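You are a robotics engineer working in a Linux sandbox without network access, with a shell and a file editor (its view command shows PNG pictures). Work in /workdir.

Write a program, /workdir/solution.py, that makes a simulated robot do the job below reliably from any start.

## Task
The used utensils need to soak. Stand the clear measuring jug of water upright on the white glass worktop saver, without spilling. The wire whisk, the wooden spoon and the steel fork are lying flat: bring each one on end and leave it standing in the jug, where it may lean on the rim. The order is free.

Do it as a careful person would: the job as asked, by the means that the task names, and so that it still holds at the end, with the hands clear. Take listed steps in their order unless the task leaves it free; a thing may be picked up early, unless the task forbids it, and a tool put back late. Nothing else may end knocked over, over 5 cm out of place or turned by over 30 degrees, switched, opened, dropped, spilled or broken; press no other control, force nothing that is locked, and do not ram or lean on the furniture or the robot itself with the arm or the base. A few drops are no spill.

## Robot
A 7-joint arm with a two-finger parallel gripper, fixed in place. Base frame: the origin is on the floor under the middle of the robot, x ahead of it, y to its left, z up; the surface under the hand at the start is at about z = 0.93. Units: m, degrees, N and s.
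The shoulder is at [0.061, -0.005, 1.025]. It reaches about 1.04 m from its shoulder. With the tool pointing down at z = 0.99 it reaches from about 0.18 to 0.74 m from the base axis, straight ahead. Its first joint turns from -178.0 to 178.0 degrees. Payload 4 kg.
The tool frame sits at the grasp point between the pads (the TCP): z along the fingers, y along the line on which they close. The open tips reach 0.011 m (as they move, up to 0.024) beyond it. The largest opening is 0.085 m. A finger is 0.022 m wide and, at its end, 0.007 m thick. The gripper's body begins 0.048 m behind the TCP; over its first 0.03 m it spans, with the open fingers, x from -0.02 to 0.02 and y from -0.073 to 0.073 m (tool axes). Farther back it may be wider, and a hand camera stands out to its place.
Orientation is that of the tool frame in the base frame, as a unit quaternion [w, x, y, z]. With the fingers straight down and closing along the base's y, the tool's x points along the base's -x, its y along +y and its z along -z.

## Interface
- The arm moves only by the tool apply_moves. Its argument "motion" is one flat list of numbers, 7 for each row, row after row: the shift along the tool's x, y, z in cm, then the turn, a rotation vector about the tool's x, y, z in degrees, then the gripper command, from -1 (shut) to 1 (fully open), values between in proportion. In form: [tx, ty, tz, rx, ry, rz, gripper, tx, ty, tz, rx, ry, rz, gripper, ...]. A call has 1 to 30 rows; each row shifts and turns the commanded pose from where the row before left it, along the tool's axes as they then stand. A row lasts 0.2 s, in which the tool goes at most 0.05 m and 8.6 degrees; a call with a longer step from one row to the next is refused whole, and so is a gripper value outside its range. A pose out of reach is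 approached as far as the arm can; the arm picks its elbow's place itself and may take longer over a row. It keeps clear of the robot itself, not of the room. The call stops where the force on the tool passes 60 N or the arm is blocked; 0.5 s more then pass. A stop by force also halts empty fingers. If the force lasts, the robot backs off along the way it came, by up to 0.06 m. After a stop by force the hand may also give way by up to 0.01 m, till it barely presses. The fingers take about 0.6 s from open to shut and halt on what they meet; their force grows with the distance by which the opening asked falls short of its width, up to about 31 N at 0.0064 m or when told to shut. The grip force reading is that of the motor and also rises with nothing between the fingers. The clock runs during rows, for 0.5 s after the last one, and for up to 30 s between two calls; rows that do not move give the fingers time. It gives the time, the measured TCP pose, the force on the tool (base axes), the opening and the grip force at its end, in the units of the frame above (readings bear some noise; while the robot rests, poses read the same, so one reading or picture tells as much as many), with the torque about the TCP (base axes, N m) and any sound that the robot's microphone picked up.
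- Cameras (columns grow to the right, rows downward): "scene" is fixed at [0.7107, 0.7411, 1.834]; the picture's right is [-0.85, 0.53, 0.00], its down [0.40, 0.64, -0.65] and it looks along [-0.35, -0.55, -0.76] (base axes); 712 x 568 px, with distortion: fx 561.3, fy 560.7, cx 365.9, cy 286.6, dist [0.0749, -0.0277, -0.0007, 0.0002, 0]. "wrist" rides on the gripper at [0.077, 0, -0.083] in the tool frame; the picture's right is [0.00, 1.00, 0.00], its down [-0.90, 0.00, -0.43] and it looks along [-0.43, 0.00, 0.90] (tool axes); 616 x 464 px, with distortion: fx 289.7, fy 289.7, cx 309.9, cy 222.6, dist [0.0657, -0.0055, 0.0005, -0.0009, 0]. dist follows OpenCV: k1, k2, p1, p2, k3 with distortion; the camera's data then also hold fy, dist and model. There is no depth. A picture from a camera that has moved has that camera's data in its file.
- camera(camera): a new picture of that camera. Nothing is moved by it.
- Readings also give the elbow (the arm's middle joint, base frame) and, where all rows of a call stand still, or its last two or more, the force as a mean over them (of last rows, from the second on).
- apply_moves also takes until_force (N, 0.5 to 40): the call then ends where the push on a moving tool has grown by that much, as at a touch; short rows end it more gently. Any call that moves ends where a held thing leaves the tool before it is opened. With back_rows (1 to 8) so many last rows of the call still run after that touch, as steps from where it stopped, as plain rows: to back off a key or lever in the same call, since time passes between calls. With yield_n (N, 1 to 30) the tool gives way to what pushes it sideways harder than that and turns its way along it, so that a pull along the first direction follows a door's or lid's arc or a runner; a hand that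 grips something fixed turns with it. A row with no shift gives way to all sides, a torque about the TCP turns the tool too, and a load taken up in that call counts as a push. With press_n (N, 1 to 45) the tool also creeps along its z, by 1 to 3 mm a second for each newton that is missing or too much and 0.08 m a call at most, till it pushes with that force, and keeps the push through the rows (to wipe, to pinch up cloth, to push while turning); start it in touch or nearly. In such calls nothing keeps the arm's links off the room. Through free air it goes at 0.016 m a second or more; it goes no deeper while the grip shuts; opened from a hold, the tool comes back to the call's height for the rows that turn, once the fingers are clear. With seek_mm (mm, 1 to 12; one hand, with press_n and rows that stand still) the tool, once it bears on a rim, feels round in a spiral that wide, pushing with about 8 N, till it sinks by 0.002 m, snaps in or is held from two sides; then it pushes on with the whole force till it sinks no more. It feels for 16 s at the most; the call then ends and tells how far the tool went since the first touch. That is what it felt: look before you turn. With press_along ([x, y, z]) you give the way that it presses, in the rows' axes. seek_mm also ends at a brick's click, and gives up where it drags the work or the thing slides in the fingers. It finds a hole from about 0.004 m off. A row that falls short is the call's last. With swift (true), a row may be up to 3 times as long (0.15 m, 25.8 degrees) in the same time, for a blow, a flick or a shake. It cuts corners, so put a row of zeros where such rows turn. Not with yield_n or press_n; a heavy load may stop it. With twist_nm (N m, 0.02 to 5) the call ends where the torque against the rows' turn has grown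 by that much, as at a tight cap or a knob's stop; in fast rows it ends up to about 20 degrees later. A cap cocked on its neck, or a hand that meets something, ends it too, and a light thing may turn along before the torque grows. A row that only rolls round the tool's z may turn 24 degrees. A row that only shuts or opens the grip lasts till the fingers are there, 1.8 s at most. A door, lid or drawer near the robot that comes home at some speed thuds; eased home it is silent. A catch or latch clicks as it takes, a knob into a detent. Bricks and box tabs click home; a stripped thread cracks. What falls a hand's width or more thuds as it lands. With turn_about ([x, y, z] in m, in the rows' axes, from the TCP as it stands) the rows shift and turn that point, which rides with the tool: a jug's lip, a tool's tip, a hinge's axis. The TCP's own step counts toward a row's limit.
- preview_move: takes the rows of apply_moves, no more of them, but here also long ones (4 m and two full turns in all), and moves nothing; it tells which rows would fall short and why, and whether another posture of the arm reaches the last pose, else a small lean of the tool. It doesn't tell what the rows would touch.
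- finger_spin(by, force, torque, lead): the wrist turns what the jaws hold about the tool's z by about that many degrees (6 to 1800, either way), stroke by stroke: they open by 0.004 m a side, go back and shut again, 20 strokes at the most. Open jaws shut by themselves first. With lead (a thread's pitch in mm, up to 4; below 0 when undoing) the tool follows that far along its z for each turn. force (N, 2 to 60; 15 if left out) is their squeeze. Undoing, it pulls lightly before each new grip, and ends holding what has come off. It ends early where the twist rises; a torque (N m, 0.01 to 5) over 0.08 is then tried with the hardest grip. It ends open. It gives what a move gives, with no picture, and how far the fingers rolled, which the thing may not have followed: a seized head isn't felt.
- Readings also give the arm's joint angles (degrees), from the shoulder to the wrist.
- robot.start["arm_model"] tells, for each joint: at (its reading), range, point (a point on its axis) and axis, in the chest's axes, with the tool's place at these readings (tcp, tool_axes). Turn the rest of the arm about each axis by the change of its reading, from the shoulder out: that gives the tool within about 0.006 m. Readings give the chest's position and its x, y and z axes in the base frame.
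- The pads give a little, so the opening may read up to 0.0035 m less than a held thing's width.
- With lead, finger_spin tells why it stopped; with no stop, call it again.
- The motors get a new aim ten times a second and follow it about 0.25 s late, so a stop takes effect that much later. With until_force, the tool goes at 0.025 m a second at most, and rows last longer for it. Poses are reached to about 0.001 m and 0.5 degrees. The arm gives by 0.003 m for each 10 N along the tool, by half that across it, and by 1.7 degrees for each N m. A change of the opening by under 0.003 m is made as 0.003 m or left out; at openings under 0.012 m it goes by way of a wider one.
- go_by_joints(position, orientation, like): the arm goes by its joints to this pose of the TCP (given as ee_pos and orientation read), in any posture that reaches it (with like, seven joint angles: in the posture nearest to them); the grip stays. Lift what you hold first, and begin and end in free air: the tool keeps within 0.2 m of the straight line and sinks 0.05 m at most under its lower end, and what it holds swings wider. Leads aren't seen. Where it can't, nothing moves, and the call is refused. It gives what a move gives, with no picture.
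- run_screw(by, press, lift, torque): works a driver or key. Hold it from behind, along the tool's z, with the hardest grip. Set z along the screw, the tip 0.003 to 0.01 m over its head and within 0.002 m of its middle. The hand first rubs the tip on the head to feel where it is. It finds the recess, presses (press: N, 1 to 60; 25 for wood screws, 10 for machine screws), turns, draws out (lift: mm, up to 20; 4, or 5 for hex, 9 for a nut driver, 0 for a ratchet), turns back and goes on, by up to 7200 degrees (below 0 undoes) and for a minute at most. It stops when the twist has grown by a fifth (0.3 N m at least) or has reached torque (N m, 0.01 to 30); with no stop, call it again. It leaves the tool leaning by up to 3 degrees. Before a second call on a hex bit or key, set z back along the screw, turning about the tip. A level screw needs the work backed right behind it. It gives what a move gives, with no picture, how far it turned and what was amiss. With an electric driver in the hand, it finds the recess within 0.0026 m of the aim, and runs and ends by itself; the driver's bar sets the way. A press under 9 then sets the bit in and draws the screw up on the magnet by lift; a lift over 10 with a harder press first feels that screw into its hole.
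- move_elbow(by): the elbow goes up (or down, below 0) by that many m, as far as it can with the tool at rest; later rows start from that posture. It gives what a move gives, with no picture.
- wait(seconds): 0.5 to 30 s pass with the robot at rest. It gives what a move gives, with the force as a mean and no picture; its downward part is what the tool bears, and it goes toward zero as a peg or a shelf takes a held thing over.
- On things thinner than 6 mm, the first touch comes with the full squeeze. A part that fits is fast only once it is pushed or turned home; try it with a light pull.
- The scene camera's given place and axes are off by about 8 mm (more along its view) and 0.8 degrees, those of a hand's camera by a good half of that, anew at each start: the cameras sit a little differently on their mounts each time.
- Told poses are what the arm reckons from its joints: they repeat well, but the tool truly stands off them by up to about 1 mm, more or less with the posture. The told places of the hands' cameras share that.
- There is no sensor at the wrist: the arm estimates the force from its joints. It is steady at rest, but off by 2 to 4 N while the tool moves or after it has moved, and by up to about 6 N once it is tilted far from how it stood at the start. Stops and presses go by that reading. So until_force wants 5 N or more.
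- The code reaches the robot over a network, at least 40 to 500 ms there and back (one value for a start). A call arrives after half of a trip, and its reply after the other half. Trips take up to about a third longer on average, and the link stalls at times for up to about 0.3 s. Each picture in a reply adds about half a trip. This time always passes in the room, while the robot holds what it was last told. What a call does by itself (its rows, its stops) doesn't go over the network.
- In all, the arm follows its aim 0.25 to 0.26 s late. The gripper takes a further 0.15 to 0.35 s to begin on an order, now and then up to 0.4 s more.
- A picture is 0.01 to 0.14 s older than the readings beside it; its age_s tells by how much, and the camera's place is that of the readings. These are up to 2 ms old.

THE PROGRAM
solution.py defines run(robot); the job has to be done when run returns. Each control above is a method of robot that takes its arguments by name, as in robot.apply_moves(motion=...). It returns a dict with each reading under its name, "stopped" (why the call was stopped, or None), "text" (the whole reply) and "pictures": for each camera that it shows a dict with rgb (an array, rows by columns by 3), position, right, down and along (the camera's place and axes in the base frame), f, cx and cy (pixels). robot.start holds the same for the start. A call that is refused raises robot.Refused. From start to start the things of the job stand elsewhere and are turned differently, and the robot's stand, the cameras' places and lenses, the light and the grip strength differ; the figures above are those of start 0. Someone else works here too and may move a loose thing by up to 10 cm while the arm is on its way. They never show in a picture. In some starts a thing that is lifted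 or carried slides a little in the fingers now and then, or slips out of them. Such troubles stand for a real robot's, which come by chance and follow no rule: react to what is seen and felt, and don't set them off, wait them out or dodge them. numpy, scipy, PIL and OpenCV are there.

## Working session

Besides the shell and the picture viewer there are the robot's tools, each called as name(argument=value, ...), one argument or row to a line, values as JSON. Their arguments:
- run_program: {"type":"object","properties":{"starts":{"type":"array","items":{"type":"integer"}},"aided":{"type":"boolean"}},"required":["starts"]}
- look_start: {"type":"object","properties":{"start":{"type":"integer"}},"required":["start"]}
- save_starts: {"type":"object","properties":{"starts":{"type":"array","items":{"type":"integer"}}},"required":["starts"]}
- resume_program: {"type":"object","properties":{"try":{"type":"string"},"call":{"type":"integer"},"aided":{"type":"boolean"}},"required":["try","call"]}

Start 0 reads:
time: 0.0
ee_pos: [0.3497, 0.1393, 1.2661]
orientation: [0.0, 0.001, 1.0, 0.0]
contact_force: [0.0, 0.0, 0.0]
torque: [0.0, 0.0, 0.0]
opening: 0.0853
grasp_force: 0.0
joint angles: [13.1, 5.5, -14.8, 60.0, 1.5, 114.7, 152.8]
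elbow: [0.0989, 0.003, 1.4438]
chest position: [-0.0, 0.0001, 1.0249]
chest axes: [[1.0, -0.0004, 0.0], [0.0004, 1.0, 0.0], [0.0, 0.0, 1.0]]
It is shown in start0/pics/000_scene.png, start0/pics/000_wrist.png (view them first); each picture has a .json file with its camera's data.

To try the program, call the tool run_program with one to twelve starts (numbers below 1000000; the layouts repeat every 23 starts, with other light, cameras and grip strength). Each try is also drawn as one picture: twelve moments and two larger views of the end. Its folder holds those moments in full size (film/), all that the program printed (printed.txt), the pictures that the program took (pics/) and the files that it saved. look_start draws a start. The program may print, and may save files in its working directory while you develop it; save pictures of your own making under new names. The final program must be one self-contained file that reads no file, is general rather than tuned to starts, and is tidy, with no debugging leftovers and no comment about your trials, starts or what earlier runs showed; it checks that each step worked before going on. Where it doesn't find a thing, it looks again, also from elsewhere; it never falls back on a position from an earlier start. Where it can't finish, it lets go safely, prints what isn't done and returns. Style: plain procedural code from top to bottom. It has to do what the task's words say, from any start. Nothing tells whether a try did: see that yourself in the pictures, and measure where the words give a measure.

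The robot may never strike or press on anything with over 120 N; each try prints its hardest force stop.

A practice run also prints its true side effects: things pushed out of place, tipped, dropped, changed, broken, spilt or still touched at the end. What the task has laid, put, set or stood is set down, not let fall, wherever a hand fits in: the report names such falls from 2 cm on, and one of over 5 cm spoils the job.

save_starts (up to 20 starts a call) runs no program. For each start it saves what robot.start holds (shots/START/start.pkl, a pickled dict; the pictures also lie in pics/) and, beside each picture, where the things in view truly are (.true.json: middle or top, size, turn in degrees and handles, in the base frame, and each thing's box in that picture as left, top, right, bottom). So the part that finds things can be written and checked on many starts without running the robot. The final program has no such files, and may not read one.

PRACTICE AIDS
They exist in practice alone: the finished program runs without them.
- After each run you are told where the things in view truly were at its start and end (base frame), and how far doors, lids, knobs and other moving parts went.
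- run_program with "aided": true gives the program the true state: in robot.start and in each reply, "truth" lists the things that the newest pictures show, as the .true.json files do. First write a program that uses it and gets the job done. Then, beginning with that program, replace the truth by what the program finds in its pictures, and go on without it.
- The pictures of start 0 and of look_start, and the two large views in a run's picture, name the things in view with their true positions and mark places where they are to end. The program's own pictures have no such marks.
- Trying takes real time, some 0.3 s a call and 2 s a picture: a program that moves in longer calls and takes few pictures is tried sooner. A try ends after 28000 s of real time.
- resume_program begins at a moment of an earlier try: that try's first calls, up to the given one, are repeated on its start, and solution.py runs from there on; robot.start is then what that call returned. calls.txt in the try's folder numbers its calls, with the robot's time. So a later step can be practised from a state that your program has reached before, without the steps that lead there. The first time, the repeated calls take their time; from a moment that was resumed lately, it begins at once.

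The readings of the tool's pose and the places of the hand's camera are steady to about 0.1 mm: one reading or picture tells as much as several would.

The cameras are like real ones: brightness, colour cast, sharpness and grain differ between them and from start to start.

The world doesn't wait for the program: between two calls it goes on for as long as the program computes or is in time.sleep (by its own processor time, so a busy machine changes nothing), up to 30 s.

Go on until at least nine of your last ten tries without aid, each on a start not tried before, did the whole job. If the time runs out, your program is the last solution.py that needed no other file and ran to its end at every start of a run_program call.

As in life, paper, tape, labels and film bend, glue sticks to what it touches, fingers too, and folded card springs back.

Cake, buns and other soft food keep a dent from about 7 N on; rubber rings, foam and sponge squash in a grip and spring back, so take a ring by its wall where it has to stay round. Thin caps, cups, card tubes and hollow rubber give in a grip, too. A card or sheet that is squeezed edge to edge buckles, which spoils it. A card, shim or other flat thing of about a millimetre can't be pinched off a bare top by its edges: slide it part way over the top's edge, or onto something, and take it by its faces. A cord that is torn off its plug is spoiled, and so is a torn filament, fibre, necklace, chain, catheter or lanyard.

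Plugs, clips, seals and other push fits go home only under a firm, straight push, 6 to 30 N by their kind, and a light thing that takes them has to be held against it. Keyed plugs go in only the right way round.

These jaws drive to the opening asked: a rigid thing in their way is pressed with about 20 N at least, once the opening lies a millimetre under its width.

```bash
cd /workdir; ls -laR . | head -50; cat start0/pics/*.json; nproc; free -g; python3 -c "import cv2, scipy, numpy; print(cv2.__version__, scipy.__version__, numpy.__version__)"; pip list 2>/dev/null
```

```text
.:
total 16
drwxr-xr-x  4 agent agent 4096 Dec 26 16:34 .
drwxr-xr-x 22 root  root  4096 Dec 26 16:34 ..
drwxr-xr-x  2 agent agent 4096 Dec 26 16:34 pics
drwxr-xr-x  3 agent agent 4096 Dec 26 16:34 start0

./pics:
total 8
drwxr-xr-x 2 agent agent 4096 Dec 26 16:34 .
drwxr-xr-x 4 agent agent 4096 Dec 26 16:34 ..

./start0:
total 12
drwxr-xr-x 3 agent agent 4096 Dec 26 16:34 .
drwxr-xr-x 4 agent agent 4096 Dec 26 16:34 ..
drwxr-xr-x 2 agent agent 4096 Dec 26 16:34 pics

./start0/pics:
total 968
drwxr-xr-x 2 agent agent   4096 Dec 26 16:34 .
drwxr-xr-x 3 agent agent   4096 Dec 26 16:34 ..
-rw-r--r-- 1 agent agent    275 Jan  1  1970 000_scene.json
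-rw-r--r-- 1 agent agent 614289 Jan  1  1970 000_scene.png
-rw-r--r-- 1 agent agent    274 Jan  1  1970 000_wrist.json
-rw-r--r-- 1 agent agent 357084 Jan  1  1970 000_wrist.png
{"position": [0.7107, 0.7411, 1.834], "right": [-0.8461, 0.533, 0.0], "down": [0.4048, 0.6426, -0.6505], "along": [-0.3467, -0.5504, -0.7595], "f": 561.3, "cx": 365.9, "cy": 286.6, "fy": 560.7, "dist": [0.0749, -0.0277, -0.0007, 0.0002, 0], "model": "radial", "age_s": 0.122}{"position": [0.2729, 0.1398, 1.3489], "right": [0.0018, 1.0, 0.0004], "down": [0.9022, -0.0018, 0.4313], "along": [0.4313, -0.0004, -0.9022], "f": 289.7, "cx": 309.9, "cy": 222.6, "fy": 289.7, "dist": [0.0657, -0.0055, 0.0005, -0.0009, 0], "model": "radial", "age_s": 0.04}2
               total        used        free      shared  buff/cache   available
Mem:               3           0           3           0           0           3
Swap:              0           0           0
4.12.0 1.16.1 2.3.5
```

View /workdir/start0/pics/000_scene.png

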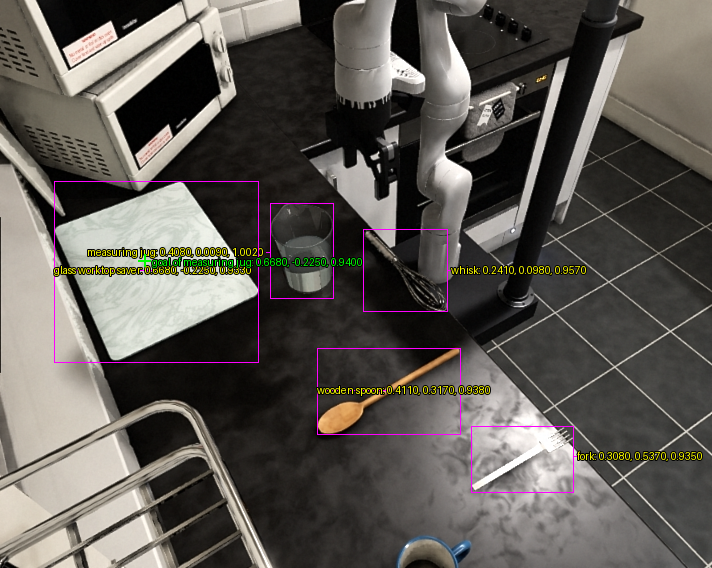

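View /workdir/start0/pics/000_wrist.png

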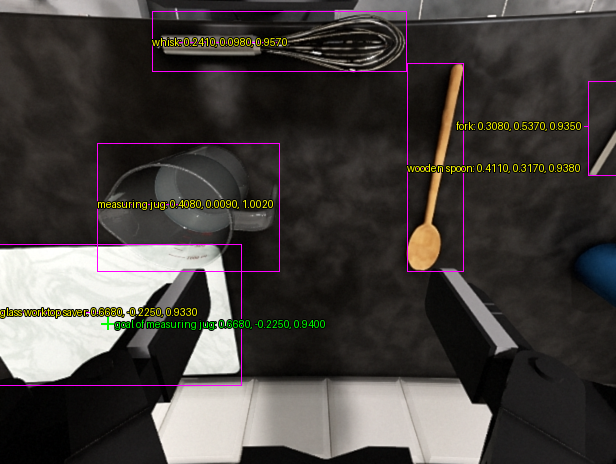

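save_starts(
  starts=[0,1,2,3,4,5,6,7,8,9,10,11,12,13,14,15,16,17,18,19],
)

```text
shots/0: start.pkl, pics/000_scene.true.json, pics/000_wrist.true.json
shots/1: start.pkl, pics/000_scene.true.json, pics/000_wrist.true.json
shots/2: start.pkl, pics/000_scene.true.json, pics/000_wrist.true.json
shots/3: start.pkl, pics/000_scene.true.json, pics/000_wrist.true.json
shots/4: start.pkl, pics/000_scene.true.json, pics/000_wrist.true.json
shots/5: start.pkl, pics/000_scene.true.json, pics/000_wrist.true.json
shots/6: start.pkl, pics/000_scene.true.json, pics/000_wrist.true.json
shots/7: start.pkl, pics/000_scene.true.json, pics/000_wrist.true.json
shots/8: start.pkl, pics/000_scene.true.json, pics/000_wrist.true.json
shots/9: start.pkl, pics/000_scene.true.json, pics/000_wrist.true.json
shots/10: start.pkl, pics/000_scene.true.json, pics/000_wrist.true.json
shots/11: start.pkl, pics/000_scene.true.json, pics/000_wrist.true.json
shots/12: start.pkl, pics/000_scene.true.json, pics/000_wrist.true.json
shots/13: start.pkl, pics/000_scene.true.json, pics/000_wrist.true.json
shots/14: start.pkl, pics/000_scene.true.json, pics/000_wrist.true.json
shots/15: start.pkl, pics/000_scene.true.json, pics/000_wrist.true.json
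shots/16: start.pkl, pics/000_scene.true.json, pics/000_wrist.true.json
shots/17: start.pkl, pics/000_scene.true.json, pics/000_wrist.true.json
shots/18: start.pkl, pics/000_scene.true.json, pics/000_wrist.true.json
shots/19: start.pkl, pics/000_scene.true.json, pics/000_wrist.true.json
```

```bash
cd /workdir; ls -R shots/0; cat shots/0/pics/000_scene.true.json; echo; cat shots/0/pics/000_wrist.true.json; python3 -c "
import pickle
d=pickle.load(open('shots/0/start.pkl','rb'))
for k,v in d.items():
    if k=='pictures':
        for c,p in v.items(): print(c,{a:(b if a!='rgb' else b.shape) for a,b in p.items()})
    else: print(k,repr(v))
"; python3 -m pip list 2>/dev/null; python3 --version
```

```text
shots/0:
pics
start.pkl

shots/0/pics:
000_scene.json
000_scene.png
000_scene.true.json
000_wrist.json
000_wrist.png
000_wrist.true.json
{"time_s": 0.0, "things": [{"name": "measuring jug", "centre": [0.408, 0.009, 1.002], "size": [0.173, 0.12, 0.145], "yaw": 86.0, "tilt": 0, "foot_top_z": [0.93, 1.075], "handles": [[0.413, 0.09, 1.01]], "box": [270, 203, 333, 298]}, {"name": "glass worktop saver", "centre": [0.668, -0.225, 0.933], "size": [0.3, 0.43, 0.007], "yaw": -179.0, "tilt": 0, "foot_top_z": [0.93, 0.937], "box": [54, 181, 258, 362]}, {"name": "whisk", "centre": [0.241, 0.098, 0.957], "size": [0.289, 0.056, 0.053], "yaw": 89.0, "tilt": 0, "foot_top_z": [0.93, 0.983], "handles": [[0.242, 0.018, 0.944]], "box": [363, 229, 447, 311]}, {"name": "wooden spoon", "centre": [0.411, 0.317, 0.938], "size": [0.299, 0.048, 0.016], "yaw": 0.0, "tilt": 0, "foot_top_z": [0.93, 0.946], "handles": [[0.352, 0.317, 0.936]], "box": [317, 348, 460, 434]}, {"name": "fork", "centre": [0.308, 0.537, 0.935], "size": [0.19, 0.024, 0.011], "yaw": 176.0, "tilt": 0, "foot_top_z": [0.93, 0.941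], "box": [471, 426, 573, 492]}]}
{"time_s": 0.0, "things": [{"name": "measuring jug", "centre": [0.408, 0.009, 1.002], "size": [0.173, 0.12, 0.145], "yaw": 86.0, "tilt": 0, "foot_top_z": [0.93, 1.075], "handles": [[0.413, 0.09, 1.01]], "box": [97, 143, 279, 271]}, {"name": "glass worktop saver", "centre": [0.668, -0.225, 0.933], "size": [0.3, 0.43, 0.007], "yaw": -179.0, "tilt": 0, "foot_top_z": [0.93, 0.937], "box": [-29, 244, 241, 385]}, {"name": "whisk", "centre": [0.241, 0.098, 0.957], "size": [0.289, 0.056, 0.053], "yaw": 89.0, "tilt": 0, "foot_top_z": [0.93, 0.983], "handles": [[0.242, 0.018, 0.944]], "box": [152, 11, 406, 71]}, {"name": "wooden spoon", "centre": [0.411, 0.317, 0.938], "size": [0.299, 0.048, 0.016], "yaw": 0.0, "tilt": 0, "foot_top_z": [0.93, 0.946], "handles": [[0.352, 0.317, 0.936]], "box": [407, 63, 463, 271]}, {"name": "fork", "centre": [0.308, 0.537, 0.935], "size": [0.19, 0.024, 0.011], "yaw": 176.0, "tilt": 0, "foot_top_z": [0.93, 0.941], "box": [588, 81, 645, 175]}]}stopped None
text 'time: 0.0\nee_pos: [0.3497, 0.1393, 1.2661]\norientation: [0.0, 0.001, 1.0, 0.0]\ncontact_force: [0.0, 0.0, 0.0]\ntorque: [0.0, 0.0, 0.0]\nopening: 0.0853\ngrasp_force: 0.0\njoint angles: [13.1, 5.5, -14.8, 60.0, 1.5, 114.7, 152.8]\nelbow: [0.0989, 0.003, 1.4438]\nchest position: [-0.0, 0.0001, 1.0249]\nchest axes: [[1.0, -0.0004, 0.0], [0.0004, 1.0, 0.0], [0.0, 0.0, 1.0]]'
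time 0.0
ee_pos [0.3497, 0.1393, 1.2661]
orientation [0.0, 0.001, 1.0, 0.0]
contact_force [0.0, 0.0, 0.0]
torque [0.0, 0.0, 0.0]
opening 0.0853
grasp_force 0.0
joint angles [13.1, 5.5, -14.8, 60.0, 1.5, 114.7, 152.8]
elbow [0.0989, 0.003, 1.4438]
chest position [-0.0, 0.0001, 1.0249]
chest axes [[1.0, -0.0004, 0.0], [0.0004, 1.0, 0.0], [0.0, 0.0, 1.0]]
scene {'position': array([0.7107, 0.7411, 1.834 ]), 'right': array([-0.8461,  0.533 ,  0.    ]), 'down': array([ 0.4048,  0.6426, -0.6505]), 'along': array([-0.3467, -0.5504, -0.7595]), 'f': 561.3, 'cx': 365.9, 'cy': 286.6, 'fy': 560.7, 'dist': array([ 0.0749, -0.0277, -0.0007,  0.0002,  0.    ]), 'model': 'radial', 'age_s': 0.122, 'rgb': (568, 712, 3)}
wrist {'position': array([0.2729, 0.1398, 1.3489]), 'right': array([1.8e-03, 1.0e+00, 4.0e-04]), 'down': array([ 0.9022, -0.0018,  0.4313]), 'along': array([ 4.313e-01, -4.000e-04, -9.022e-01]), 'f': 289.7, 'cx': 309.9, 'cy': 222.6, 'fy': 289.7, 'dist': array([ 0.0657, -0.0055,  0.0005, -0.0009,  0.    ]), 'model': 'radial', 'age_s': 0.04, 'rgb': (464, 616, 3)}
arm_model {'at': [13.06, 5.46, -14.78, 59.99, 1.55, 114.7, 152.8], 'range': [[-175.0, 175.0], [-126.0, 126.0], [-175.0, 175.0], [2.0, 145.0], [-175.0, 175.0], [-117.0, 117.0], [-175.0, 175.0]], 'point': [[0.06, 0.0, -0.1284], [0.0612, -0.0052, 0.0], [0.0821, -0.0069, 0.2094], [0.0987, 0.0032, 0.419], [0.2642, 0.0952, 0.5063], [0.3497, 0.1393, 0.5507], [0.3497, 0.1394, 0.3832]], 'axis': [[0.0, 0.0, 1.0], [-0.226, 0.9741, 0.0], [-0.0927, -0.0215, -0.9955], [-0.4659, 0.8845, 0.0243], [-0.8083, -0.4143, -0.4183], [-0.456, 0.89, -0.0002], [-0.0004, 0.0, 1.0]], 'slides': [False, False, False, False, False, False, False], 'tcp': [0.3498, 0.1394, 0.2412], 'tool_axes': [[-1.0, 0.0012, -0.0004], [0.0012, 1.0, 0.0], [0.0004, 0.0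, -1.0]]}
Python 3.13.15
```

save_starts(
  starts=[20,21,22,23,24,25,26,27,28,29,30,31,32,33,34,35,36,37,38,39],
)

```text
shots/20: start.pkl, pics/000_scene.true.json, pics/000_wrist.true.json
shots/21: start.pkl, pics/000_scene.true.json, pics/000_wrist.true.json
shots/22: start.pkl, pics/000_scene.true.json, pics/000_wrist.true.json
shots/23: start.pkl, pics/000_scene.true.json, pics/000_wrist.true.json
shots/24: start.pkl, pics/000_scene.true.json, pics/000_wrist.true.json
shots/25: start.pkl, pics/000_scene.true.json, pics/000_wrist.true.json
shots/26: start.pkl, pics/000_scene.true.json, pics/000_wrist.true.json
shots/27: start.pkl, pics/000_scene.true.json, pics/000_wrist.true.json
shots/28: start.pkl, pics/000_scene.true.json, pics/000_wrist.true.json
shots/29: start.pkl, pics/000_scene.true.json, pics/000_wrist.true.json
shots/30: start.pkl, pics/000_scene.true.json, pics/000_wrist.true.json
shots/31: start.pkl, pics/000_scene.true.json, pics/000_wrist.true.json
shots/32: start.pkl, pics/000_scene.true.json, pics/000_wrist.true.json
shots/33: start.pkl, pics/000_scene.true.json, pics/000_wrist.true.json
shots/34: start.pkl, pics/000_scene.true.json, pics/000_wrist.true.json
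shots/35: start.pkl, pics/000_scene.true.json, pics/000_wrist.true.json
shots/36: start.pkl, pics/000_scene.true.json, pics/000_wrist.true.json
shots/37: start.pkl, pics/000_scene.true.json, pics/000_wrist.true.json
shots/38: start.pkl, pics/000_scene.true.json, pics/000_wrist.true.json
shots/39: start.pkl, pics/000_scene.true.json, pics/000_wrist.true.json
```

```bash
cd /workdir; mkdir -p dev; cat > dev/dump.py <<'E'
import pickle, json, numpy as np, cv2, sys
for s in range(0,40):
    d=pickle.load(open(f'shots/{s}/start.pkl','rb'))
    th={}
    for c in ('wrist','scene'):
        for t in json.load(open(f'shots/{s}/pics/000_{c}.true.json'))['things']: th[t['name']]=t
    print(s,d['ee_pos'],d['orientation'],d['joint angles'],d['chest position'],d['pictures']['scene']['position'],d['pictures']['scene']['rgb'].shape,d['pictures']['wrist']['rgb'].shape, d['pictures']['wrist']['f'])
    for n,t in th.items(): print('    ',n,t['centre'],t['size'],t['yaw'],t['foot_top_z'],t.get('handles'))
E
python3 dev/dump.py | head -160
```

```text
0 [0.3497, 0.1393, 1.2661] [0.0, 0.001, 1.0, 0.0] [13.1, 5.5, -14.8, 60.0, 1.5, 114.7, 152.8] [-0.0, 0.0001, 1.0249] [0.7107 0.7411 1.834 ] (568, 712, 3) (464, 616, 3) 289.7
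     measuring jug [0.408, 0.009, 1.002] [0.173, 0.12, 0.145] 86.0 [0.93, 1.075] [[0.413, 0.09, 1.01]]
     glass worktop saver [0.668, -0.225, 0.933] [0.3, 0.43, 0.007] -179.0 [0.93, 0.937] None
     whisk [0.241, 0.098, 0.957] [0.289, 0.056, 0.053] 89.0 [0.93, 0.983] [[0.242, 0.018, 0.944]]
     wooden spoon [0.411, 0.317, 0.938] [0.299, 0.048, 0.016] 0.0 [0.93, 0.946] [[0.352, 0.317, 0.936]]
     fork [0.308, 0.537, 0.935] [0.19, 0.024, 0.011] 176.0 [0.93, 0.941] None
1 [0.3588, 0.1103, 1.2663] [0.001, 0.0, 1.0, 0.0] [0.3, 5.5, -23.4, 60.2, 2.4, 114.7, 157.4] [-0.0001, 0.0, 1.0249] [ 0.7617 -0.4653  1.9741] (568, 712, 3) (464, 616, 3) 289.7
     measuring jug [0.295, -0.063, 1.002] [0.173, 0.12, 0.145] 49.0 [0.93, 1.075] [[0.347, -0.002, 1.01]]
     glass worktop saver [0.668, -0.225, 0.933] [0.3, 0.43, 0.007] -179.0 [0.93, 0.937] None
     whisk [0.495, 0.117, 0.957] [0.289, 0.056, 0.053] 10.0 [0.93, 0.983] [[0.417, 0.1, 0.944]]
     wooden spoon [0.448, 0.354, 0.938] [0.299, 0.048, 0.016] 180.0 [0.93, 0.946] [[0.508, 0.353, 0.936]]
     fork [0.323, 0.595, 0.935] [0.19, 0.024, 0.011] -155.0 [0.93, 0.941] None
2 [0.3753, 0.0286, 1.2658] [0.0, 0.001, 1.0, 0.001] [119.2, -17.4, 84.3, 62.9, 19.5, 117.4, 154.0] [-0.0, -0.0001, 1.0247] [ 0.8692 -0.503   1.8751] (568, 712, 3) (464, 616, 3) 289.7
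     measuring jug [0.506, -0.137, 1.002] [0.173, 0.12, 0.145] 173.0 [0.93, 1.075] [[0.427, -0.127, 1.01]]
     glass worktop saver [0.768, -0.175, 0.933] [0.3, 0.43, 0.007] -179.0 [0.93, 0.937] None
     whisk [0.374, 0.118, 0.957] [0.289, 0.056, 0.053] 89.0 [0.93, 0.983] [[0.374, 0.038, 0.944]]
     wooden spoon [0.374, 0.467, 0.938] [0.299, 0.048, 0.016] 77.0 [0.93, 0.946] [[0.361, 0.409, 0.936]]
     fork [0.493, 0.303, 0.935] [0.19, 0.024, 0.011] -82.0 [0.93, 0.941] None
3 [0.2598, 0.2723, 1.2663] [0.0, 0.0, 1.0, 0.001] [54.2, 7.2, 0.9, 57.7, -0.1, 115.1, 126.6] [0.0, 0.0, 1.0248] [ 0.8327 -0.6324  1.8085] (568, 712, 3) (464, 616, 3) 289.7
     measuring jug [0.445, -0.134, 1.002] [0.173, 0.12, 0.145] -30.0 [0.93, 1.075] [[0.514, -0.174, 1.01]]
     glass worktop saver [0.718, -0.225, 0.933] [0.3, 0.43, 0.007] -179.0 [0.93, 0.937] None
     whisk [0.454, 0.059, 0.957] [0.289, 0.056, 0.053] -175.0 [0.93, 0.983] [[0.534, 0.068, 0.944]]
     wooden spoon [0.478, 0.19, 0.938] [0.299, 0.048, 0.016] 163.0 [0.93, 0.946] [[0.535, 0.172, 0.936]]
     fork [0.362, 0.401, 0.935] [0.19, 0.024, 0.011] 52.0 [0.93, 0.941] None
4 [0.2566, 0.2749, 1.2662] [0.0, 0.0, 1.0, 0.0] [56.3, 7.2, 2.7, 57.7, -0.4, 115.1, 126.2] [0.0001, -0.0001, 1.0248] [0.4426 0.6582 1.9776] (568, 712, 3) (464, 616, 3) 289.7
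     measuring jug [0.443, -0.074, 1.002] [0.173, 0.12, 0.145] 93.0 [0.93, 1.075] [[0.439, 0.006, 1.01]]
     glass worktop saver [0.768, -0.225, 0.933] [0.3, 0.43, 0.007] -179.0 [0.93, 0.937] None
     whisk [0.598, 0.175, 0.957] [0.289, 0.056, 0.053] 14.0 [0.93, 0.983] [[0.521, 0.154, 0.944]]
     wooden spoon [0.496, 0.326, 0.938] [0.299, 0.048, 0.016] -164.0 [0.93, 0.946] [[0.553, 0.342, 0.936]]
     fork [0.416, 0.497, 0.935] [0.19, 0.024, 0.011] 55.0 [0.93, 0.941] None
5 [0.3481, 0.1428, 1.2657] [0.0, 0.001, 1.0, 0.0] [9.0, 5.8, -20.6, 59.9, 2.3, 114.7, 151.4] [0.0001, -0.0, 1.0247] [ 0.785  -0.4396  1.9566] (568, 712, 3) (464, 616, 3) 289.7
     measuring jug [0.351, -0.207, 1.002] [0.173, 0.12, 0.145] 108.0 [0.93, 1.075] [[0.327, -0.131, 1.01]]
     glass worktop saver [0.718, -0.175, 0.933] [0.3, 0.43, 0.007] -179.0 [0.93, 0.937] None
     whisk [0.416, 0.179, 0.957] [0.289, 0.056, 0.053] 159.0 [0.93, 0.983] [[0.492, 0.152, 0.944]]
     wooden spoon [0.509, 0.317, 0.938] [0.299, 0.048, 0.016] -177.0 [0.93, 0.946] [[0.569, 0.32, 0.936]]
     fork [0.506, 0.5, 0.935] [0.19, 0.024, 0.011] -106.0 [0.93, 0.941] None
6 [0.3428, 0.155, 1.2659] [0.0, 0.0, 1.0, 0.0] [21.1, 5.3, -8.9, 60.0, 0.9, 114.8, 150.5] [-0.0, 0.0001, 1.0248] [0.4834 0.6614 1.893 ] (568, 712, 3) (464, 616, 3) 289.7
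     measuring jug [0.431, -0.111, 1.002] [0.173, 0.12, 0.145] -131.0 [0.93, 1.075] [[0.378, -0.172, 1.01]]
     glass worktop saver [0.751, -0.198, 0.933] [0.3, 0.43, 0.007] 0.0 [0.93, 0.937] None
     whisk [0.431, 0.14, 0.957] [0.289, 0.056, 0.053] -164.0 [0.93, 0.983] [[0.508, 0.163, 0.944]]
     wooden spoon [0.604, 0.286, 0.938] [0.299, 0.048, 0.016] 178.0 [0.93, 0.946] [[0.664, 0.283, 0.936]]
     fork [0.577, 0.415, 0.935] [0.19, 0.024, 0.011] -136.0 [0.93, 0.941] None
7 [0.3193, 0.1988, 1.2661] [0.0, -0.001, 1.0, 0.001] [37.4, 5.6, 0.2, 59.5, -0.1, 114.8, 142.9] [0.0, 0.0001, 1.0249] [ 0.0582 -0.6317  1.7351] (568, 712, 3) (464, 616, 3) 289.7
     measuring jug [0.31, -0.082, 1.002] [0.173, 0.12, 0.145] 172.0 [0.93, 1.075] [[0.23, -0.071, 1.01]]
     glass worktop saver [0.65, -0.158, 0.933] [0.3, 0.43, 0.007] -7.0 [0.93, 0.937] None
     whisk [0.45, 0.15, 0.957] [0.289, 0.056, 0.053] 180.0 [0.93, 0.983] [[0.53, 0.152, 0.944]]
     wooden spoon [0.349, 0.297, 0.938] [0.299, 0.048, 0.016] -162.0 [0.93, 0.946] [[0.406, 0.315, 0.936]]
     fork [0.26, 0.491, 0.935] [0.19, 0.024, 0.011] -74.0 [0.93, 0.941] None
8 [0.3742, 0.0402, 1.2661] [0.0, 0.001, 1.0, 0.0] [121.4, -17.2, 84.5, 62.8, 19.4, 117.5, 152.0] [0.0001, -0.0, 1.0248] [ 0.8936 -0.445   1.845 ] (568, 712, 3) (464, 616, 3) 289.7
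     measuring jug [0.434, -0.092, 1.002] [0.173, 0.12, 0.145] -45.0 [0.93, 1.075] [[0.491, -0.149, 1.01]]
     glass worktop saver [0.718, -0.125, 0.933] [0.3, 0.43, 0.007] -179.0 [0.93, 0.937] None
     whisk [0.482, 0.236, 0.957] [0.289, 0.056, 0.053] -48.0 [0.93, 0.983] [[0.427, 0.294, 0.944]]
     wooden spoon [0.499, 0.413, 0.938] [0.299, 0.048, 0.016] -175.0 [0.93, 0.946] [[0.558, 0.417, 0.936]]
     fork [0.387, 0.551, 0.935] [0.19, 0.024, 0.011] -153.0 [0.93, 0.941] None
9 [0.3666, 0.0832, 1.2664] [0.001, 0.001, 1.0, 0.0] [129.7, -17.3, 84.8, 62.6, 19.6, 117.4, 144.2] [-0.0001, 0.0003, 1.0248] [ 0.5042 -0.6979  1.832 ] (568, 712, 3) (464, 616, 3) 289.7
     measuring jug [0.359, -0.275, 1.002] [0.173, 0.12, 0.145] 10.0 [0.93, 1.075] [[0.438, -0.26, 1.01]]
     glass worktop saver [0.668, -0.225, 0.933] [0.3, 0.43, 0.007] -179.0 [0.93, 0.937] None
     whisk [0.42, 0.121, 0.957] [0.289, 0.056, 0.053] 2.0 [0.93, 0.983] [[0.34, 0.116, 0.944]]
     wooden spoon [0.457, 0.319, 0.938] [0.299, 0.048, 0.016] -132.0 [0.93, 0.946] [[0.497, 0.363, 0.936]]
     fork [0.513, 0.479, 0.935] [0.19, 0.024, 0.011] -178.0 [0.93, 0.941] None
10 [0.3169, 0.2023, 1.2655] [0.0, 0.001, 1.0, -0.001] [38.8, 5.7, 0.9, 59.5, 0.0, 114.9, 142.0] [-0.0001, -0.0001, 1.0249] [ 0.3446 -0.6224  1.8079] (568, 712, 3) (464, 616, 3) 289.7
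     measuring jug [0.315, 0.031, 1.002] [0.173, 0.12, 0.145] -90.0 [0.93, 1.075] [[0.315, -0.049, 1.01]]
     glass worktop saver [0.641, -0.133, 0.933] [0.3, 0.43, 0.007] -177.0 [0.93, 0.937] None
     whisk [0.466, 0.219, 0.957] [0.289, 0.056, 0.053] 8.0 [0.93, 0.983] [[0.387, 0.206, 0.944]]
     wooden spoon [0.535, 0.336, 0.938] [0.299, 0.048, 0.016] -175.0 [0.93, 0.946] [[0.594, 0.34, 0.936]]
     fork [0.491, 0.515, 0.935] [0.19, 0.024, 0.011] 146.0 [0.93, 0.941] None
11 [0.3622, 0.1022, 1.2658] [0.0, 0.001, 1.0, 0.0] [4.7, 5.2, -16.3, 60.4, 1.6, 114.6, 159.7] [0.0, -0.0001, 1.025] [0.5899 0.8354 1.8524] (568, 712, 3) (464, 616, 3) 289.7
     measuring jug [0.416, -0.139, 1.002] [0.173, 0.12, 0.145] -71.0 [0.93, 1.075] [[0.442, -0.215, 1.01]]
     glass worktop saver [0.718, -0.225, 0.933] [0.3, 0.43, 0.007] -179.0 [0.93, 0.937] None
     whisk [0.449, 0.079, 0.957] [0.289, 0.056, 0.053] -178.0 [0.93, 0.983] [[0.529, 0.083, 0.944]]
     wooden spoon [0.508, 0.265, 0.938] [0.299, 0.048, 0.016] -14.0 [0.93, 0.946] [[0.45, 0.279, 0.936]]
     fork [0.384, 0.575, 0.935] [0.19, 0.024, 0.011] 2.0 [0.93, 0.941] None
12 [0.3499, 0.1374, 1.2662] [0.0, 0.0, 1.0, 0.0] [8.4, 5.7, -20.0, 59.9, 2.1, 114.8, 152.6] [0.0001, 0.0, 1.0248] [ 0.2655 -0.6685  1.7344] (568, 712, 3) (464, 616, 3) 289.7
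     measuring jug [0.392, -0.059, 1.002] [0.173, 0.12, 0.145] -43.0 [0.93, 1.075] [[0.45, -0.114, 1.01]]
     glass worktop saver [0.718, -0.175, 0.933] [0.3, 0.43, 0.007] -179.0 [0.93, 0.937] None
     whisk [0.556, 0.216, 0.957] [0.289, 0.056, 0.053] -3.0 [0.93, 0.983] [[0.476, 0.218, 0.944]]
     wooden spoon [0.415, 0.341, 0.938] [0.299, 0.048, 0.016] -160.0 [0.93, 0.946] [[0.471, 0.361, 0.936]]
     fork [0.453, 0.482, 0.935] [0.19, 0.024, 0.011] -20.0 [0.93, 0.941] None
13 [0.3452, 0.1494, 1.2659] [0.0, 0.001, 1.0, 0.0] [9.8, 5.9, -21.3, 59.8, 2.4, 114.7, 149.9] [0.0, 0.0, 1.0249] [ 0.3597 -0.5273  1.9114] (568, 712, 3) (464, 616, 3) 289.7
     measuring jug [0.337, -0.105, 1.002] [0.173, 0.12, 0.145] 125.0 [0.93, 1.075] [[0.29, -0.039, 1.01]]
     glass worktop saver [0.718, -0.175, 0.933] [0.3, 0.43, 0.007] -179.0 [0.93, 0.937] None
     whisk [0.433, 0.156, 0.957] [0.289, 0.056, 0.053] 17.0 [0.93, 0.983] [[0.357, 0.131, 0.944]]
     wooden spoon [0.379, 0.332, 0.938] [0.299, 0.048, 0.016] -9.0 [0.93, 0.946] [[0.32, 0.342, 0.936]]
     fork [0.477, 0.461, 0.935] [0.19, 0.024, 0.011] -22.0 [0.93, 0.941] None
14 [0.2302, 0.2974, 1.2668] [0.0, 0.0, 1.0, 0.001] [61.3, 7.9, 1.8, 56.8, -0.3, 115.3, 120.3] [0.0, 0.0003, 1.0246] [ 0.2791 -0.5376  1.8728] (568, 712, 3) (464, 616, 3) 289.7
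     measuring jug [0.424, -0.161, 1.002] [0.173, 0.12, 0.145] -17.0 [0.93, 1.075] [[0.501, -0.185, 1.01]]
     glass worktop saver [0.768, -0.175, 0.933] [0.3, 0.43, 0.007] -179.0 [0.93, 0.937] None
     whisk [0.561, 0.13, 0.957] [0.289, 0.056, 0.053] 19.0 [0.93, 0.983] [[0.486, 0.102, 0.944]]
     wooden spoon [0.49, 0.323, 0.938] [0.299, 0.048, 0.016] -4.0 [0.93, 0.946] [[0.431, 0.328, 0.936]]
     fork [0.571, 0.467, 0.935] [0.19, 0.024, 0.011] -113.0 [0.93, 0.941] None
15 [0.3576, 0.1175, 1.2659] [0.0, 0.0, 1.0, 0.0] [6.2, 5.4, -17.9, 60.2, 1.8, 114.6, 156.7] [-0.0, -0.0001, 1.0247] [ 0.4014 -0.6611  1.787 ] (568, 712, 3) (464, 616, 3) 289.7
     measuring jug [0.434, -0.093, 1.002] [0.173, 0.12, 0.145] 151.0 [0.93, 1.075] [[0.364, -0.055, 1.01]]
     glass worktop saver [0.718, -0.175, 0.933] [0.3, 0.43, 0.007] -179.0 [0.93, 0.937] None
     whisk [0.424, 0.162, 0.957] [0.289, 0.056, 0.053] 17.0 [0.93, 0.983] [[0.348, 0.137, 0.944]]
     wooden spoon [0.394, 0.316, 0.938] [0.299, 0.048, 0.016] -162.0 [0.93, 0.946] [[0.451, 0.334, 0.936]]
     fork [0.503, 0.512, 0.935] [0.19, 0.024, 0.011] 174.0 [0.93, 0.941] None
16 [0.3756, -0.0202, 1.2661] [0.001, 0.0, 1.0, 0.0] [52.1, 5.2, 65.8, 62.7, -5.2, 115.0, -168.7] [0.0, -0.0002, 1.0248] [ 0.9403 -0.5372  1.8166] (568, 712, 3) (464, 616, 3) 289.7
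     measuring jug [0.399, -0.147, 1.002] [0.173, 0.12, 0.145] 138.0 [0.93, 1.075] [[0.339, -0.094, 1.01]]
     glass worktop saver [0.768, -0.175, 0.933] [0.3, 0.43, 0.007] -179.0 [0.93, 0.937] None
     whisk [0.565, 0.252, 0.957] [0.289, 0.056, 0.053] 87.0 [0.93, 0.983] [[0.563, 0.172, 0.944]]
     wooden spoon [0.383, 0.425, 0.938] [0.299, 0.048, 0.016] 76.0 [0.93, 0.946] [[0.368, 0.367, 0.936]]
     fork [0.501, 0.514, 0.935] [0.19, 0.024, 0.011] 71.0 [0.93, 0.941] None
17 [0.3594, -0.1117, 1.2664] [0.002, 0.0, 1.0, 0.0] [22.0, 4.7, 49.7, 62.0, -4.0, 114.8, -154.0] [0.0002, -0.0, 1.0247] [0.6163 0.6443 1.9626] (568, 712, 3) (464, 616, 3) 289.7
     measuring jug [0.382, -0.009, 1.002] [0.173, 0.12, 0.145] 100.0 [0.93, 1.075] [[0.369, 0.071, 1.01]]
     glass worktop saver [0.718, -0.175, 0.933] [0.3, 0.43, 0.007] -179.0 [0.93, 0.937] None
     whisk [0.428, 0.189, 0.957] [0.289, 0.056, 0.053] 17.0 [0.93, 0.983] [[0.352, 0.164, 0.944]]
     wooden spoon [0.465, 0.361, 0.938] [0.299, 0.048, 0.016] 5.0 [0.93, 0.946] [[0.406, 0.357, 0.936]]
     fork [0.511, 0.501, 0.935] [0.19, 0.024, 0.011] 148.0 [0.93, 0.941] None
18 [0.3376, -0.166, 1.2658] [0.0, 0.0, 1.0, 0.0] [-5.9, 4.9, 29.8, 60.9, -2.7, 114.8, -145.5] [0.0001, -0.0, 1.0249] [0.0157 0.6611 1.8551] (568, 712, 3) (464, 616, 3) 289.7
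     measuring jug [0.369, -0.205, 1.002] [0.173, 0.12, 0.145] -141.0 [0.93, 1.075] [[0.306, -0.256, 1.01]]
     glass worktop saver [0.718, -0.175, 0.933] [0.3, 0.43, 0.007] -179.0 [0.93, 0.937] None
     whisk [0.528, 0.248, 0.957] [0.289, 0.056, 0.053] -1.0 [0.93, 0.983] [[0.448, 0.248, 0.944]]
     wooden spoon [0.551, 0.41, 0.938] [0.299, 0.048, 0.016] -141.0 [0.93, 0.946] [[0.598, 0.447, 0.936]]
     fork [0.294, 0.483, 0.935] [0.19, 0.024, 0.011] 84.0 [0.93, 0.941] NoneTraceback (most recent call last):
  File "/workdir/dev/dump.py", line 8, in <module>
    for n,t in th.items(): print('    ',n,t['centre'],t['size'],t['yaw'],t['foot_top_z'],t.get('handles'))
                                                      ~^^^^^^^^
KeyError: 'size'
```

```bash
cd /workdir; sed -i "s/t\['size'\],t\['yaw'\],t\['foot_top_z'\]/t.get('size'),t.get('yaw'),t.get('foot_top_z')/; s/t\['centre'\]/t.get('centre',t)/; s/range(0,40)/range(19,27)/" dev/dump.py; python3 dev/dump.py
cat > dev/mont.py <<'E'
import pickle, numpy as np, cv2, sys
def mont(ims, cols, scale=1):
    ims=[cv2.resize(i,None,fx=scale,fy=scale,interpolation=cv2.INTER_AREA if scale<1 else cv2.INTER_CUBIC) for i in ims]
    h=max(i.shape[0] for i in ims); w=max(i.shape[1] for i in ims)
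    rows=(len(ims)+cols-1)//cols
    out=np.zeros((rows*h,cols*w,3),np.uint8)
    for k,i in enumerate(ims):
        out[k//cols*h:k//cols*h+i.shape[0],k%cols*w:k%cols*w+i.shape[1]]=i
    return out
if __name__=='__main__':
    for cam in ('scene','wrist'):
        for g in range(2):
            ims=[]
            for s in range(g*12,g*12+12):
                d=pickle.load(open(f'shots/{s}/start.pkl','rb'))
                im=d['pictures'][cam]['rgb'][:,:,::-1].copy()
                cv2.putText(im,str(s),(5,30),0,1,(0,255,255),2)
                ims.append(im)
            cv2.imwrite(f'dev/m_{cam}{g}.png',mont(ims,4,0.7))
E
python3 dev/mont.py
```

```text
19 [0.3711, -0.0595, 1.2667] [0.001, 0.002, 1.0, 0.0] [46.8, 5.6, 68.5, 62.7, -5.8, 115.0, -161.0] [-0.0001, -0.0, 1.0249] [ 0.6638 -0.644   1.8088] (568, 712, 3) (464, 616, 3) 289.7
     measuring jug [0.434, -0.139, 1.002] [0.173, 0.12, 0.145] 87.0 [0.93, 1.075] [[0.437, -0.059, 1.01]]
     glass worktop saver [0.718, -0.175, 0.933] [0.3, 0.43, 0.007] -179.0 [0.93, 0.937] None
     whisk [0.453, 0.136, 0.957] [0.289, 0.056, 0.053] -3.0 [0.93, 0.983] [[0.373, 0.138, 0.944]]
     wooden spoon [0.41, 0.301, 0.938] [0.299, 0.048, 0.016] 168.0 [0.93, 0.946] [[0.468, 0.288, 0.936]]
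     fork [0.448, 0.514, 0.935] [0.19, 0.024, 0.011] 178.0 [0.93, 0.941] None
20 [0.3018, 0.2251, 1.2655] [0.0, 0.001, 1.0, 0.0] [43.5, 6.1, 0.9, 59.1, -0.1, 114.8, 137.3] [0.0001, 0.0, 1.0248] [ 0.5338 -0.6673  2.1472] (568, 712, 3) (464, 616, 3) 289.7
     measuring jug [0.366, -0.009, 1.002] [0.173, 0.12, 0.145] -105.0 [0.93, 1.075] [[0.345, -0.087, 1.01]]
     glass worktop saver [0.723, -0.054, 0.933] [0.3, 0.43, 0.007] -2.0 [0.93, 0.937] None
     whisk [0.449, 0.223, 0.957] [0.289, 0.056, 0.053] -3.0 [0.93, 0.983] [[0.369, 0.225, 0.944]]
     wooden spoon [0.424, 0.35, 0.938] [0.299, 0.048, 0.016] 15.0 [0.93, 0.946] [[0.367, 0.335, 0.936]]
     fork [0.423, 0.494, 0.935] [0.19, 0.024, 0.011] -30.0 [0.93, 0.941] None
21 [0.1164, -0.3577, 1.2662] [0.002, 0.001, 1.0, 0.0] [-72.5, 10.7, 12.7, 53.6, -2.7, 115.9, -96.3] [-0.0, -0.0001, 1.0248] [ 0.1962 -1.0272  1.7581] (568, 712, 3) (464, 616, 3) 289.7
     measuring jug [0.127, -0.354, 1.002] [0.173, 0.12, 0.145] 121.0 [0.93, 1.075] [[0.086, -0.285, 1.01]]
     glass worktop saver [0.384, -0.631, 0.933] [0.3, 0.43, 0.007] 136.0 [0.93, 0.937] None
     whisk [0.392, -0.16, 0.956] [0.289, 0.056, 0.053] -43.0 [0.93, 0.983] [[0.332, -0.107, 0.944]]
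     wooden spoon [0.513, -0.104, 0.938] [0.299, 0.048, 0.016] -50.0 [0.93, 0.946] [[0.475, -0.058, 0.936]]
     fork [0.634, 0.039, 0.935] [0.19, 0.024, 0.011] -38.0 [0.93, 0.941] None
     upper microwave door [0.034, -0.764, 1.314] None None None [[-0.128, -0.701, 1.319]]
     lower microwave door [0.008, -0.735, 1.062] None None None [[-0.159, -0.686, 1.067]]
22 [0.3415, 0.1581, 1.2658] [0.0, 0.001, 1.0, 0.0] [21.7, 5.4, -8.8, 59.9, 0.9, 114.8, 149.9] [-0.0001, -0.0001, 1.0249] [0.2637 0.8443 1.6631] (568, 712, 3) (464, 616, 3) 289.7
     measuring jug [0.431, 0.031, 1.002] [0.173, 0.12, 0.145] -124.0 [0.93, 1.075] [[0.386, -0.036, 1.01]]
     glass worktop saver [0.718, -0.175, 0.933] [0.3, 0.43, 0.007] -179.0 [0.93, 0.937] None
     whisk [0.5, 0.2, 0.957] [0.289, 0.056, 0.053] 180.0 [0.93, 0.983] [[0.58, 0.202, 0.944]]
     wooden spoon [0.526, 0.313, 0.938] [0.299, 0.048, 0.016] 173.0 [0.93, 0.946] [[0.585, 0.305, 0.936]]
     fork [0.363, 0.457, 0.935] [0.19, 0.024, 0.011] 35.0 [0.93, 0.941] None
23 [0.2009, 0.3181, 1.2664] [0.0, 0.0, 1.0, 0.001] [66.2, 8.7, 0.5, 55.9, -0.1, 115.4, 114.2] [0.0, 0.0001, 1.0249] [ 0.5164 -0.5497  1.9578] (568, 712, 3) (464, 616, 3) 289.7
     measuring jug [0.408, 0.009, 1.002] [0.173, 0.12, 0.145] 86.0 [0.93, 1.075] [[0.413, 0.09, 1.01]]
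     glass worktop saver [0.668, -0.225, 0.933] [0.3, 0.43, 0.007] -179.0 [0.93, 0.937] None
     whisk [0.241, 0.098, 0.957] [0.289, 0.056, 0.053] 89.0 [0.93, 0.983] [[0.242, 0.018, 0.944]]
     wooden spoon [0.411, 0.317, 0.938] [0.299, 0.048, 0.016] 0.0 [0.93, 0.946] [[0.352, 0.317, 0.936]]
     fork [0.308, 0.537, 0.935] [0.19, 0.024, 0.011] 176.0 [0.93, 0.941] None
24 [0.3778, 0.2435, 1.2648] [0.002, 0.0, 1.0, 0.002] [37.0, 16.7, -0.5, 45.6, 0.2, 117.5, 142.6] [-0.0, -0.0001, 1.0248] [ 0.1669 -0.4475  2.008 ] (568, 712, 3) (464, 616, 3) 289.7
     measuring jug [0.295, -0.063, 1.002] [0.173, 0.12, 0.145] 49.0 [0.93, 1.075] [[0.347, -0.002, 1.01]]
     glass worktop saver [0.668, -0.225, 0.933] [0.3, 0.43, 0.007] -179.0 [0.93, 0.937] None
     whisk [0.495, 0.117, 0.957] [0.289, 0.056, 0.053] 10.0 [0.93, 0.983] [[0.417, 0.1, 0.944]]
     wooden spoon [0.448, 0.354, 0.938] [0.299, 0.048, 0.016] 180.0 [0.93, 0.946] [[0.508, 0.353, 0.936]]
     fork [0.323, 0.595, 0.935] [0.19, 0.024, 0.011] -155.0 [0.93, 0.941] None
25 [0.3251, -0.1896, 1.2659] [0.0, 0.0, 1.0, 0.0] [-20.8, 5.2, 17.9, 60.2, -1.8, 114.8, -142.1] [-0.0, -0.0001, 1.0248] [ 0.863  -0.3959  1.9657] (568, 712, 3) (464, 616, 3) 289.7
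     measuring jug [0.506, -0.137, 1.002] [0.173, 0.12, 0.145] 173.0 [0.93, 1.075] [[0.427, -0.127, 1.01]]
     glass worktop saver [0.768, -0.175, 0.933] [0.3, 0.43, 0.007] -179.0 [0.93, 0.937] None
     whisk [0.374, 0.118, 0.957] [0.289, 0.056, 0.053] 89.0 [0.93, 0.983] [[0.374, 0.038, 0.944]]
     wooden spoon [0.374, 0.467, 0.938] [0.299, 0.048, 0.016] 77.0 [0.93, 0.946] [[0.361, 0.409, 0.936]]
     fork [0.493, 0.303, 0.935] [0.19, 0.024, 0.011] -82.0 [0.93, 0.941] None
     upper microwave door [0.614, -0.517, 1.314] None None None [[0.455, -0.587, 1.319]]
26 [0.3604, -0.1059, 1.2666] [0.002, -0.001, 1.0, 0.001] [27.4, 4.9, 55.2, 62.1, -4.6, 114.9, -154.1] [0.0, 0.0003, 1.0249] [0.64   0.5934 1.942 ] (568, 712, 3) (464, 616, 3) 289.7
     measuring jug [0.445, -0.134, 1.002] [0.173, 0.12, 0.145] -30.0 [0.93, 1.075] [[0.514, -0.174, 1.01]]
     glass worktop saver [0.718, -0.225, 0.933] [0.3, 0.43, 0.007] -179.0 [0.93, 0.937] None
     whisk [0.454, 0.059, 0.957] [0.289, 0.056, 0.053] -175.0 [0.93, 0.983] [[0.534, 0.068, 0.944]]
     wooden spoon [0.478, 0.19, 0.938] [0.299, 0.048, 0.016] 163.0 [0.93, 0.946] [[0.535, 0.172, 0.936]]
     fork [0.362, 0.401, 0.935] [0.19, 0.024, 0.011] 52.0 [0.93, 0.941] None
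```

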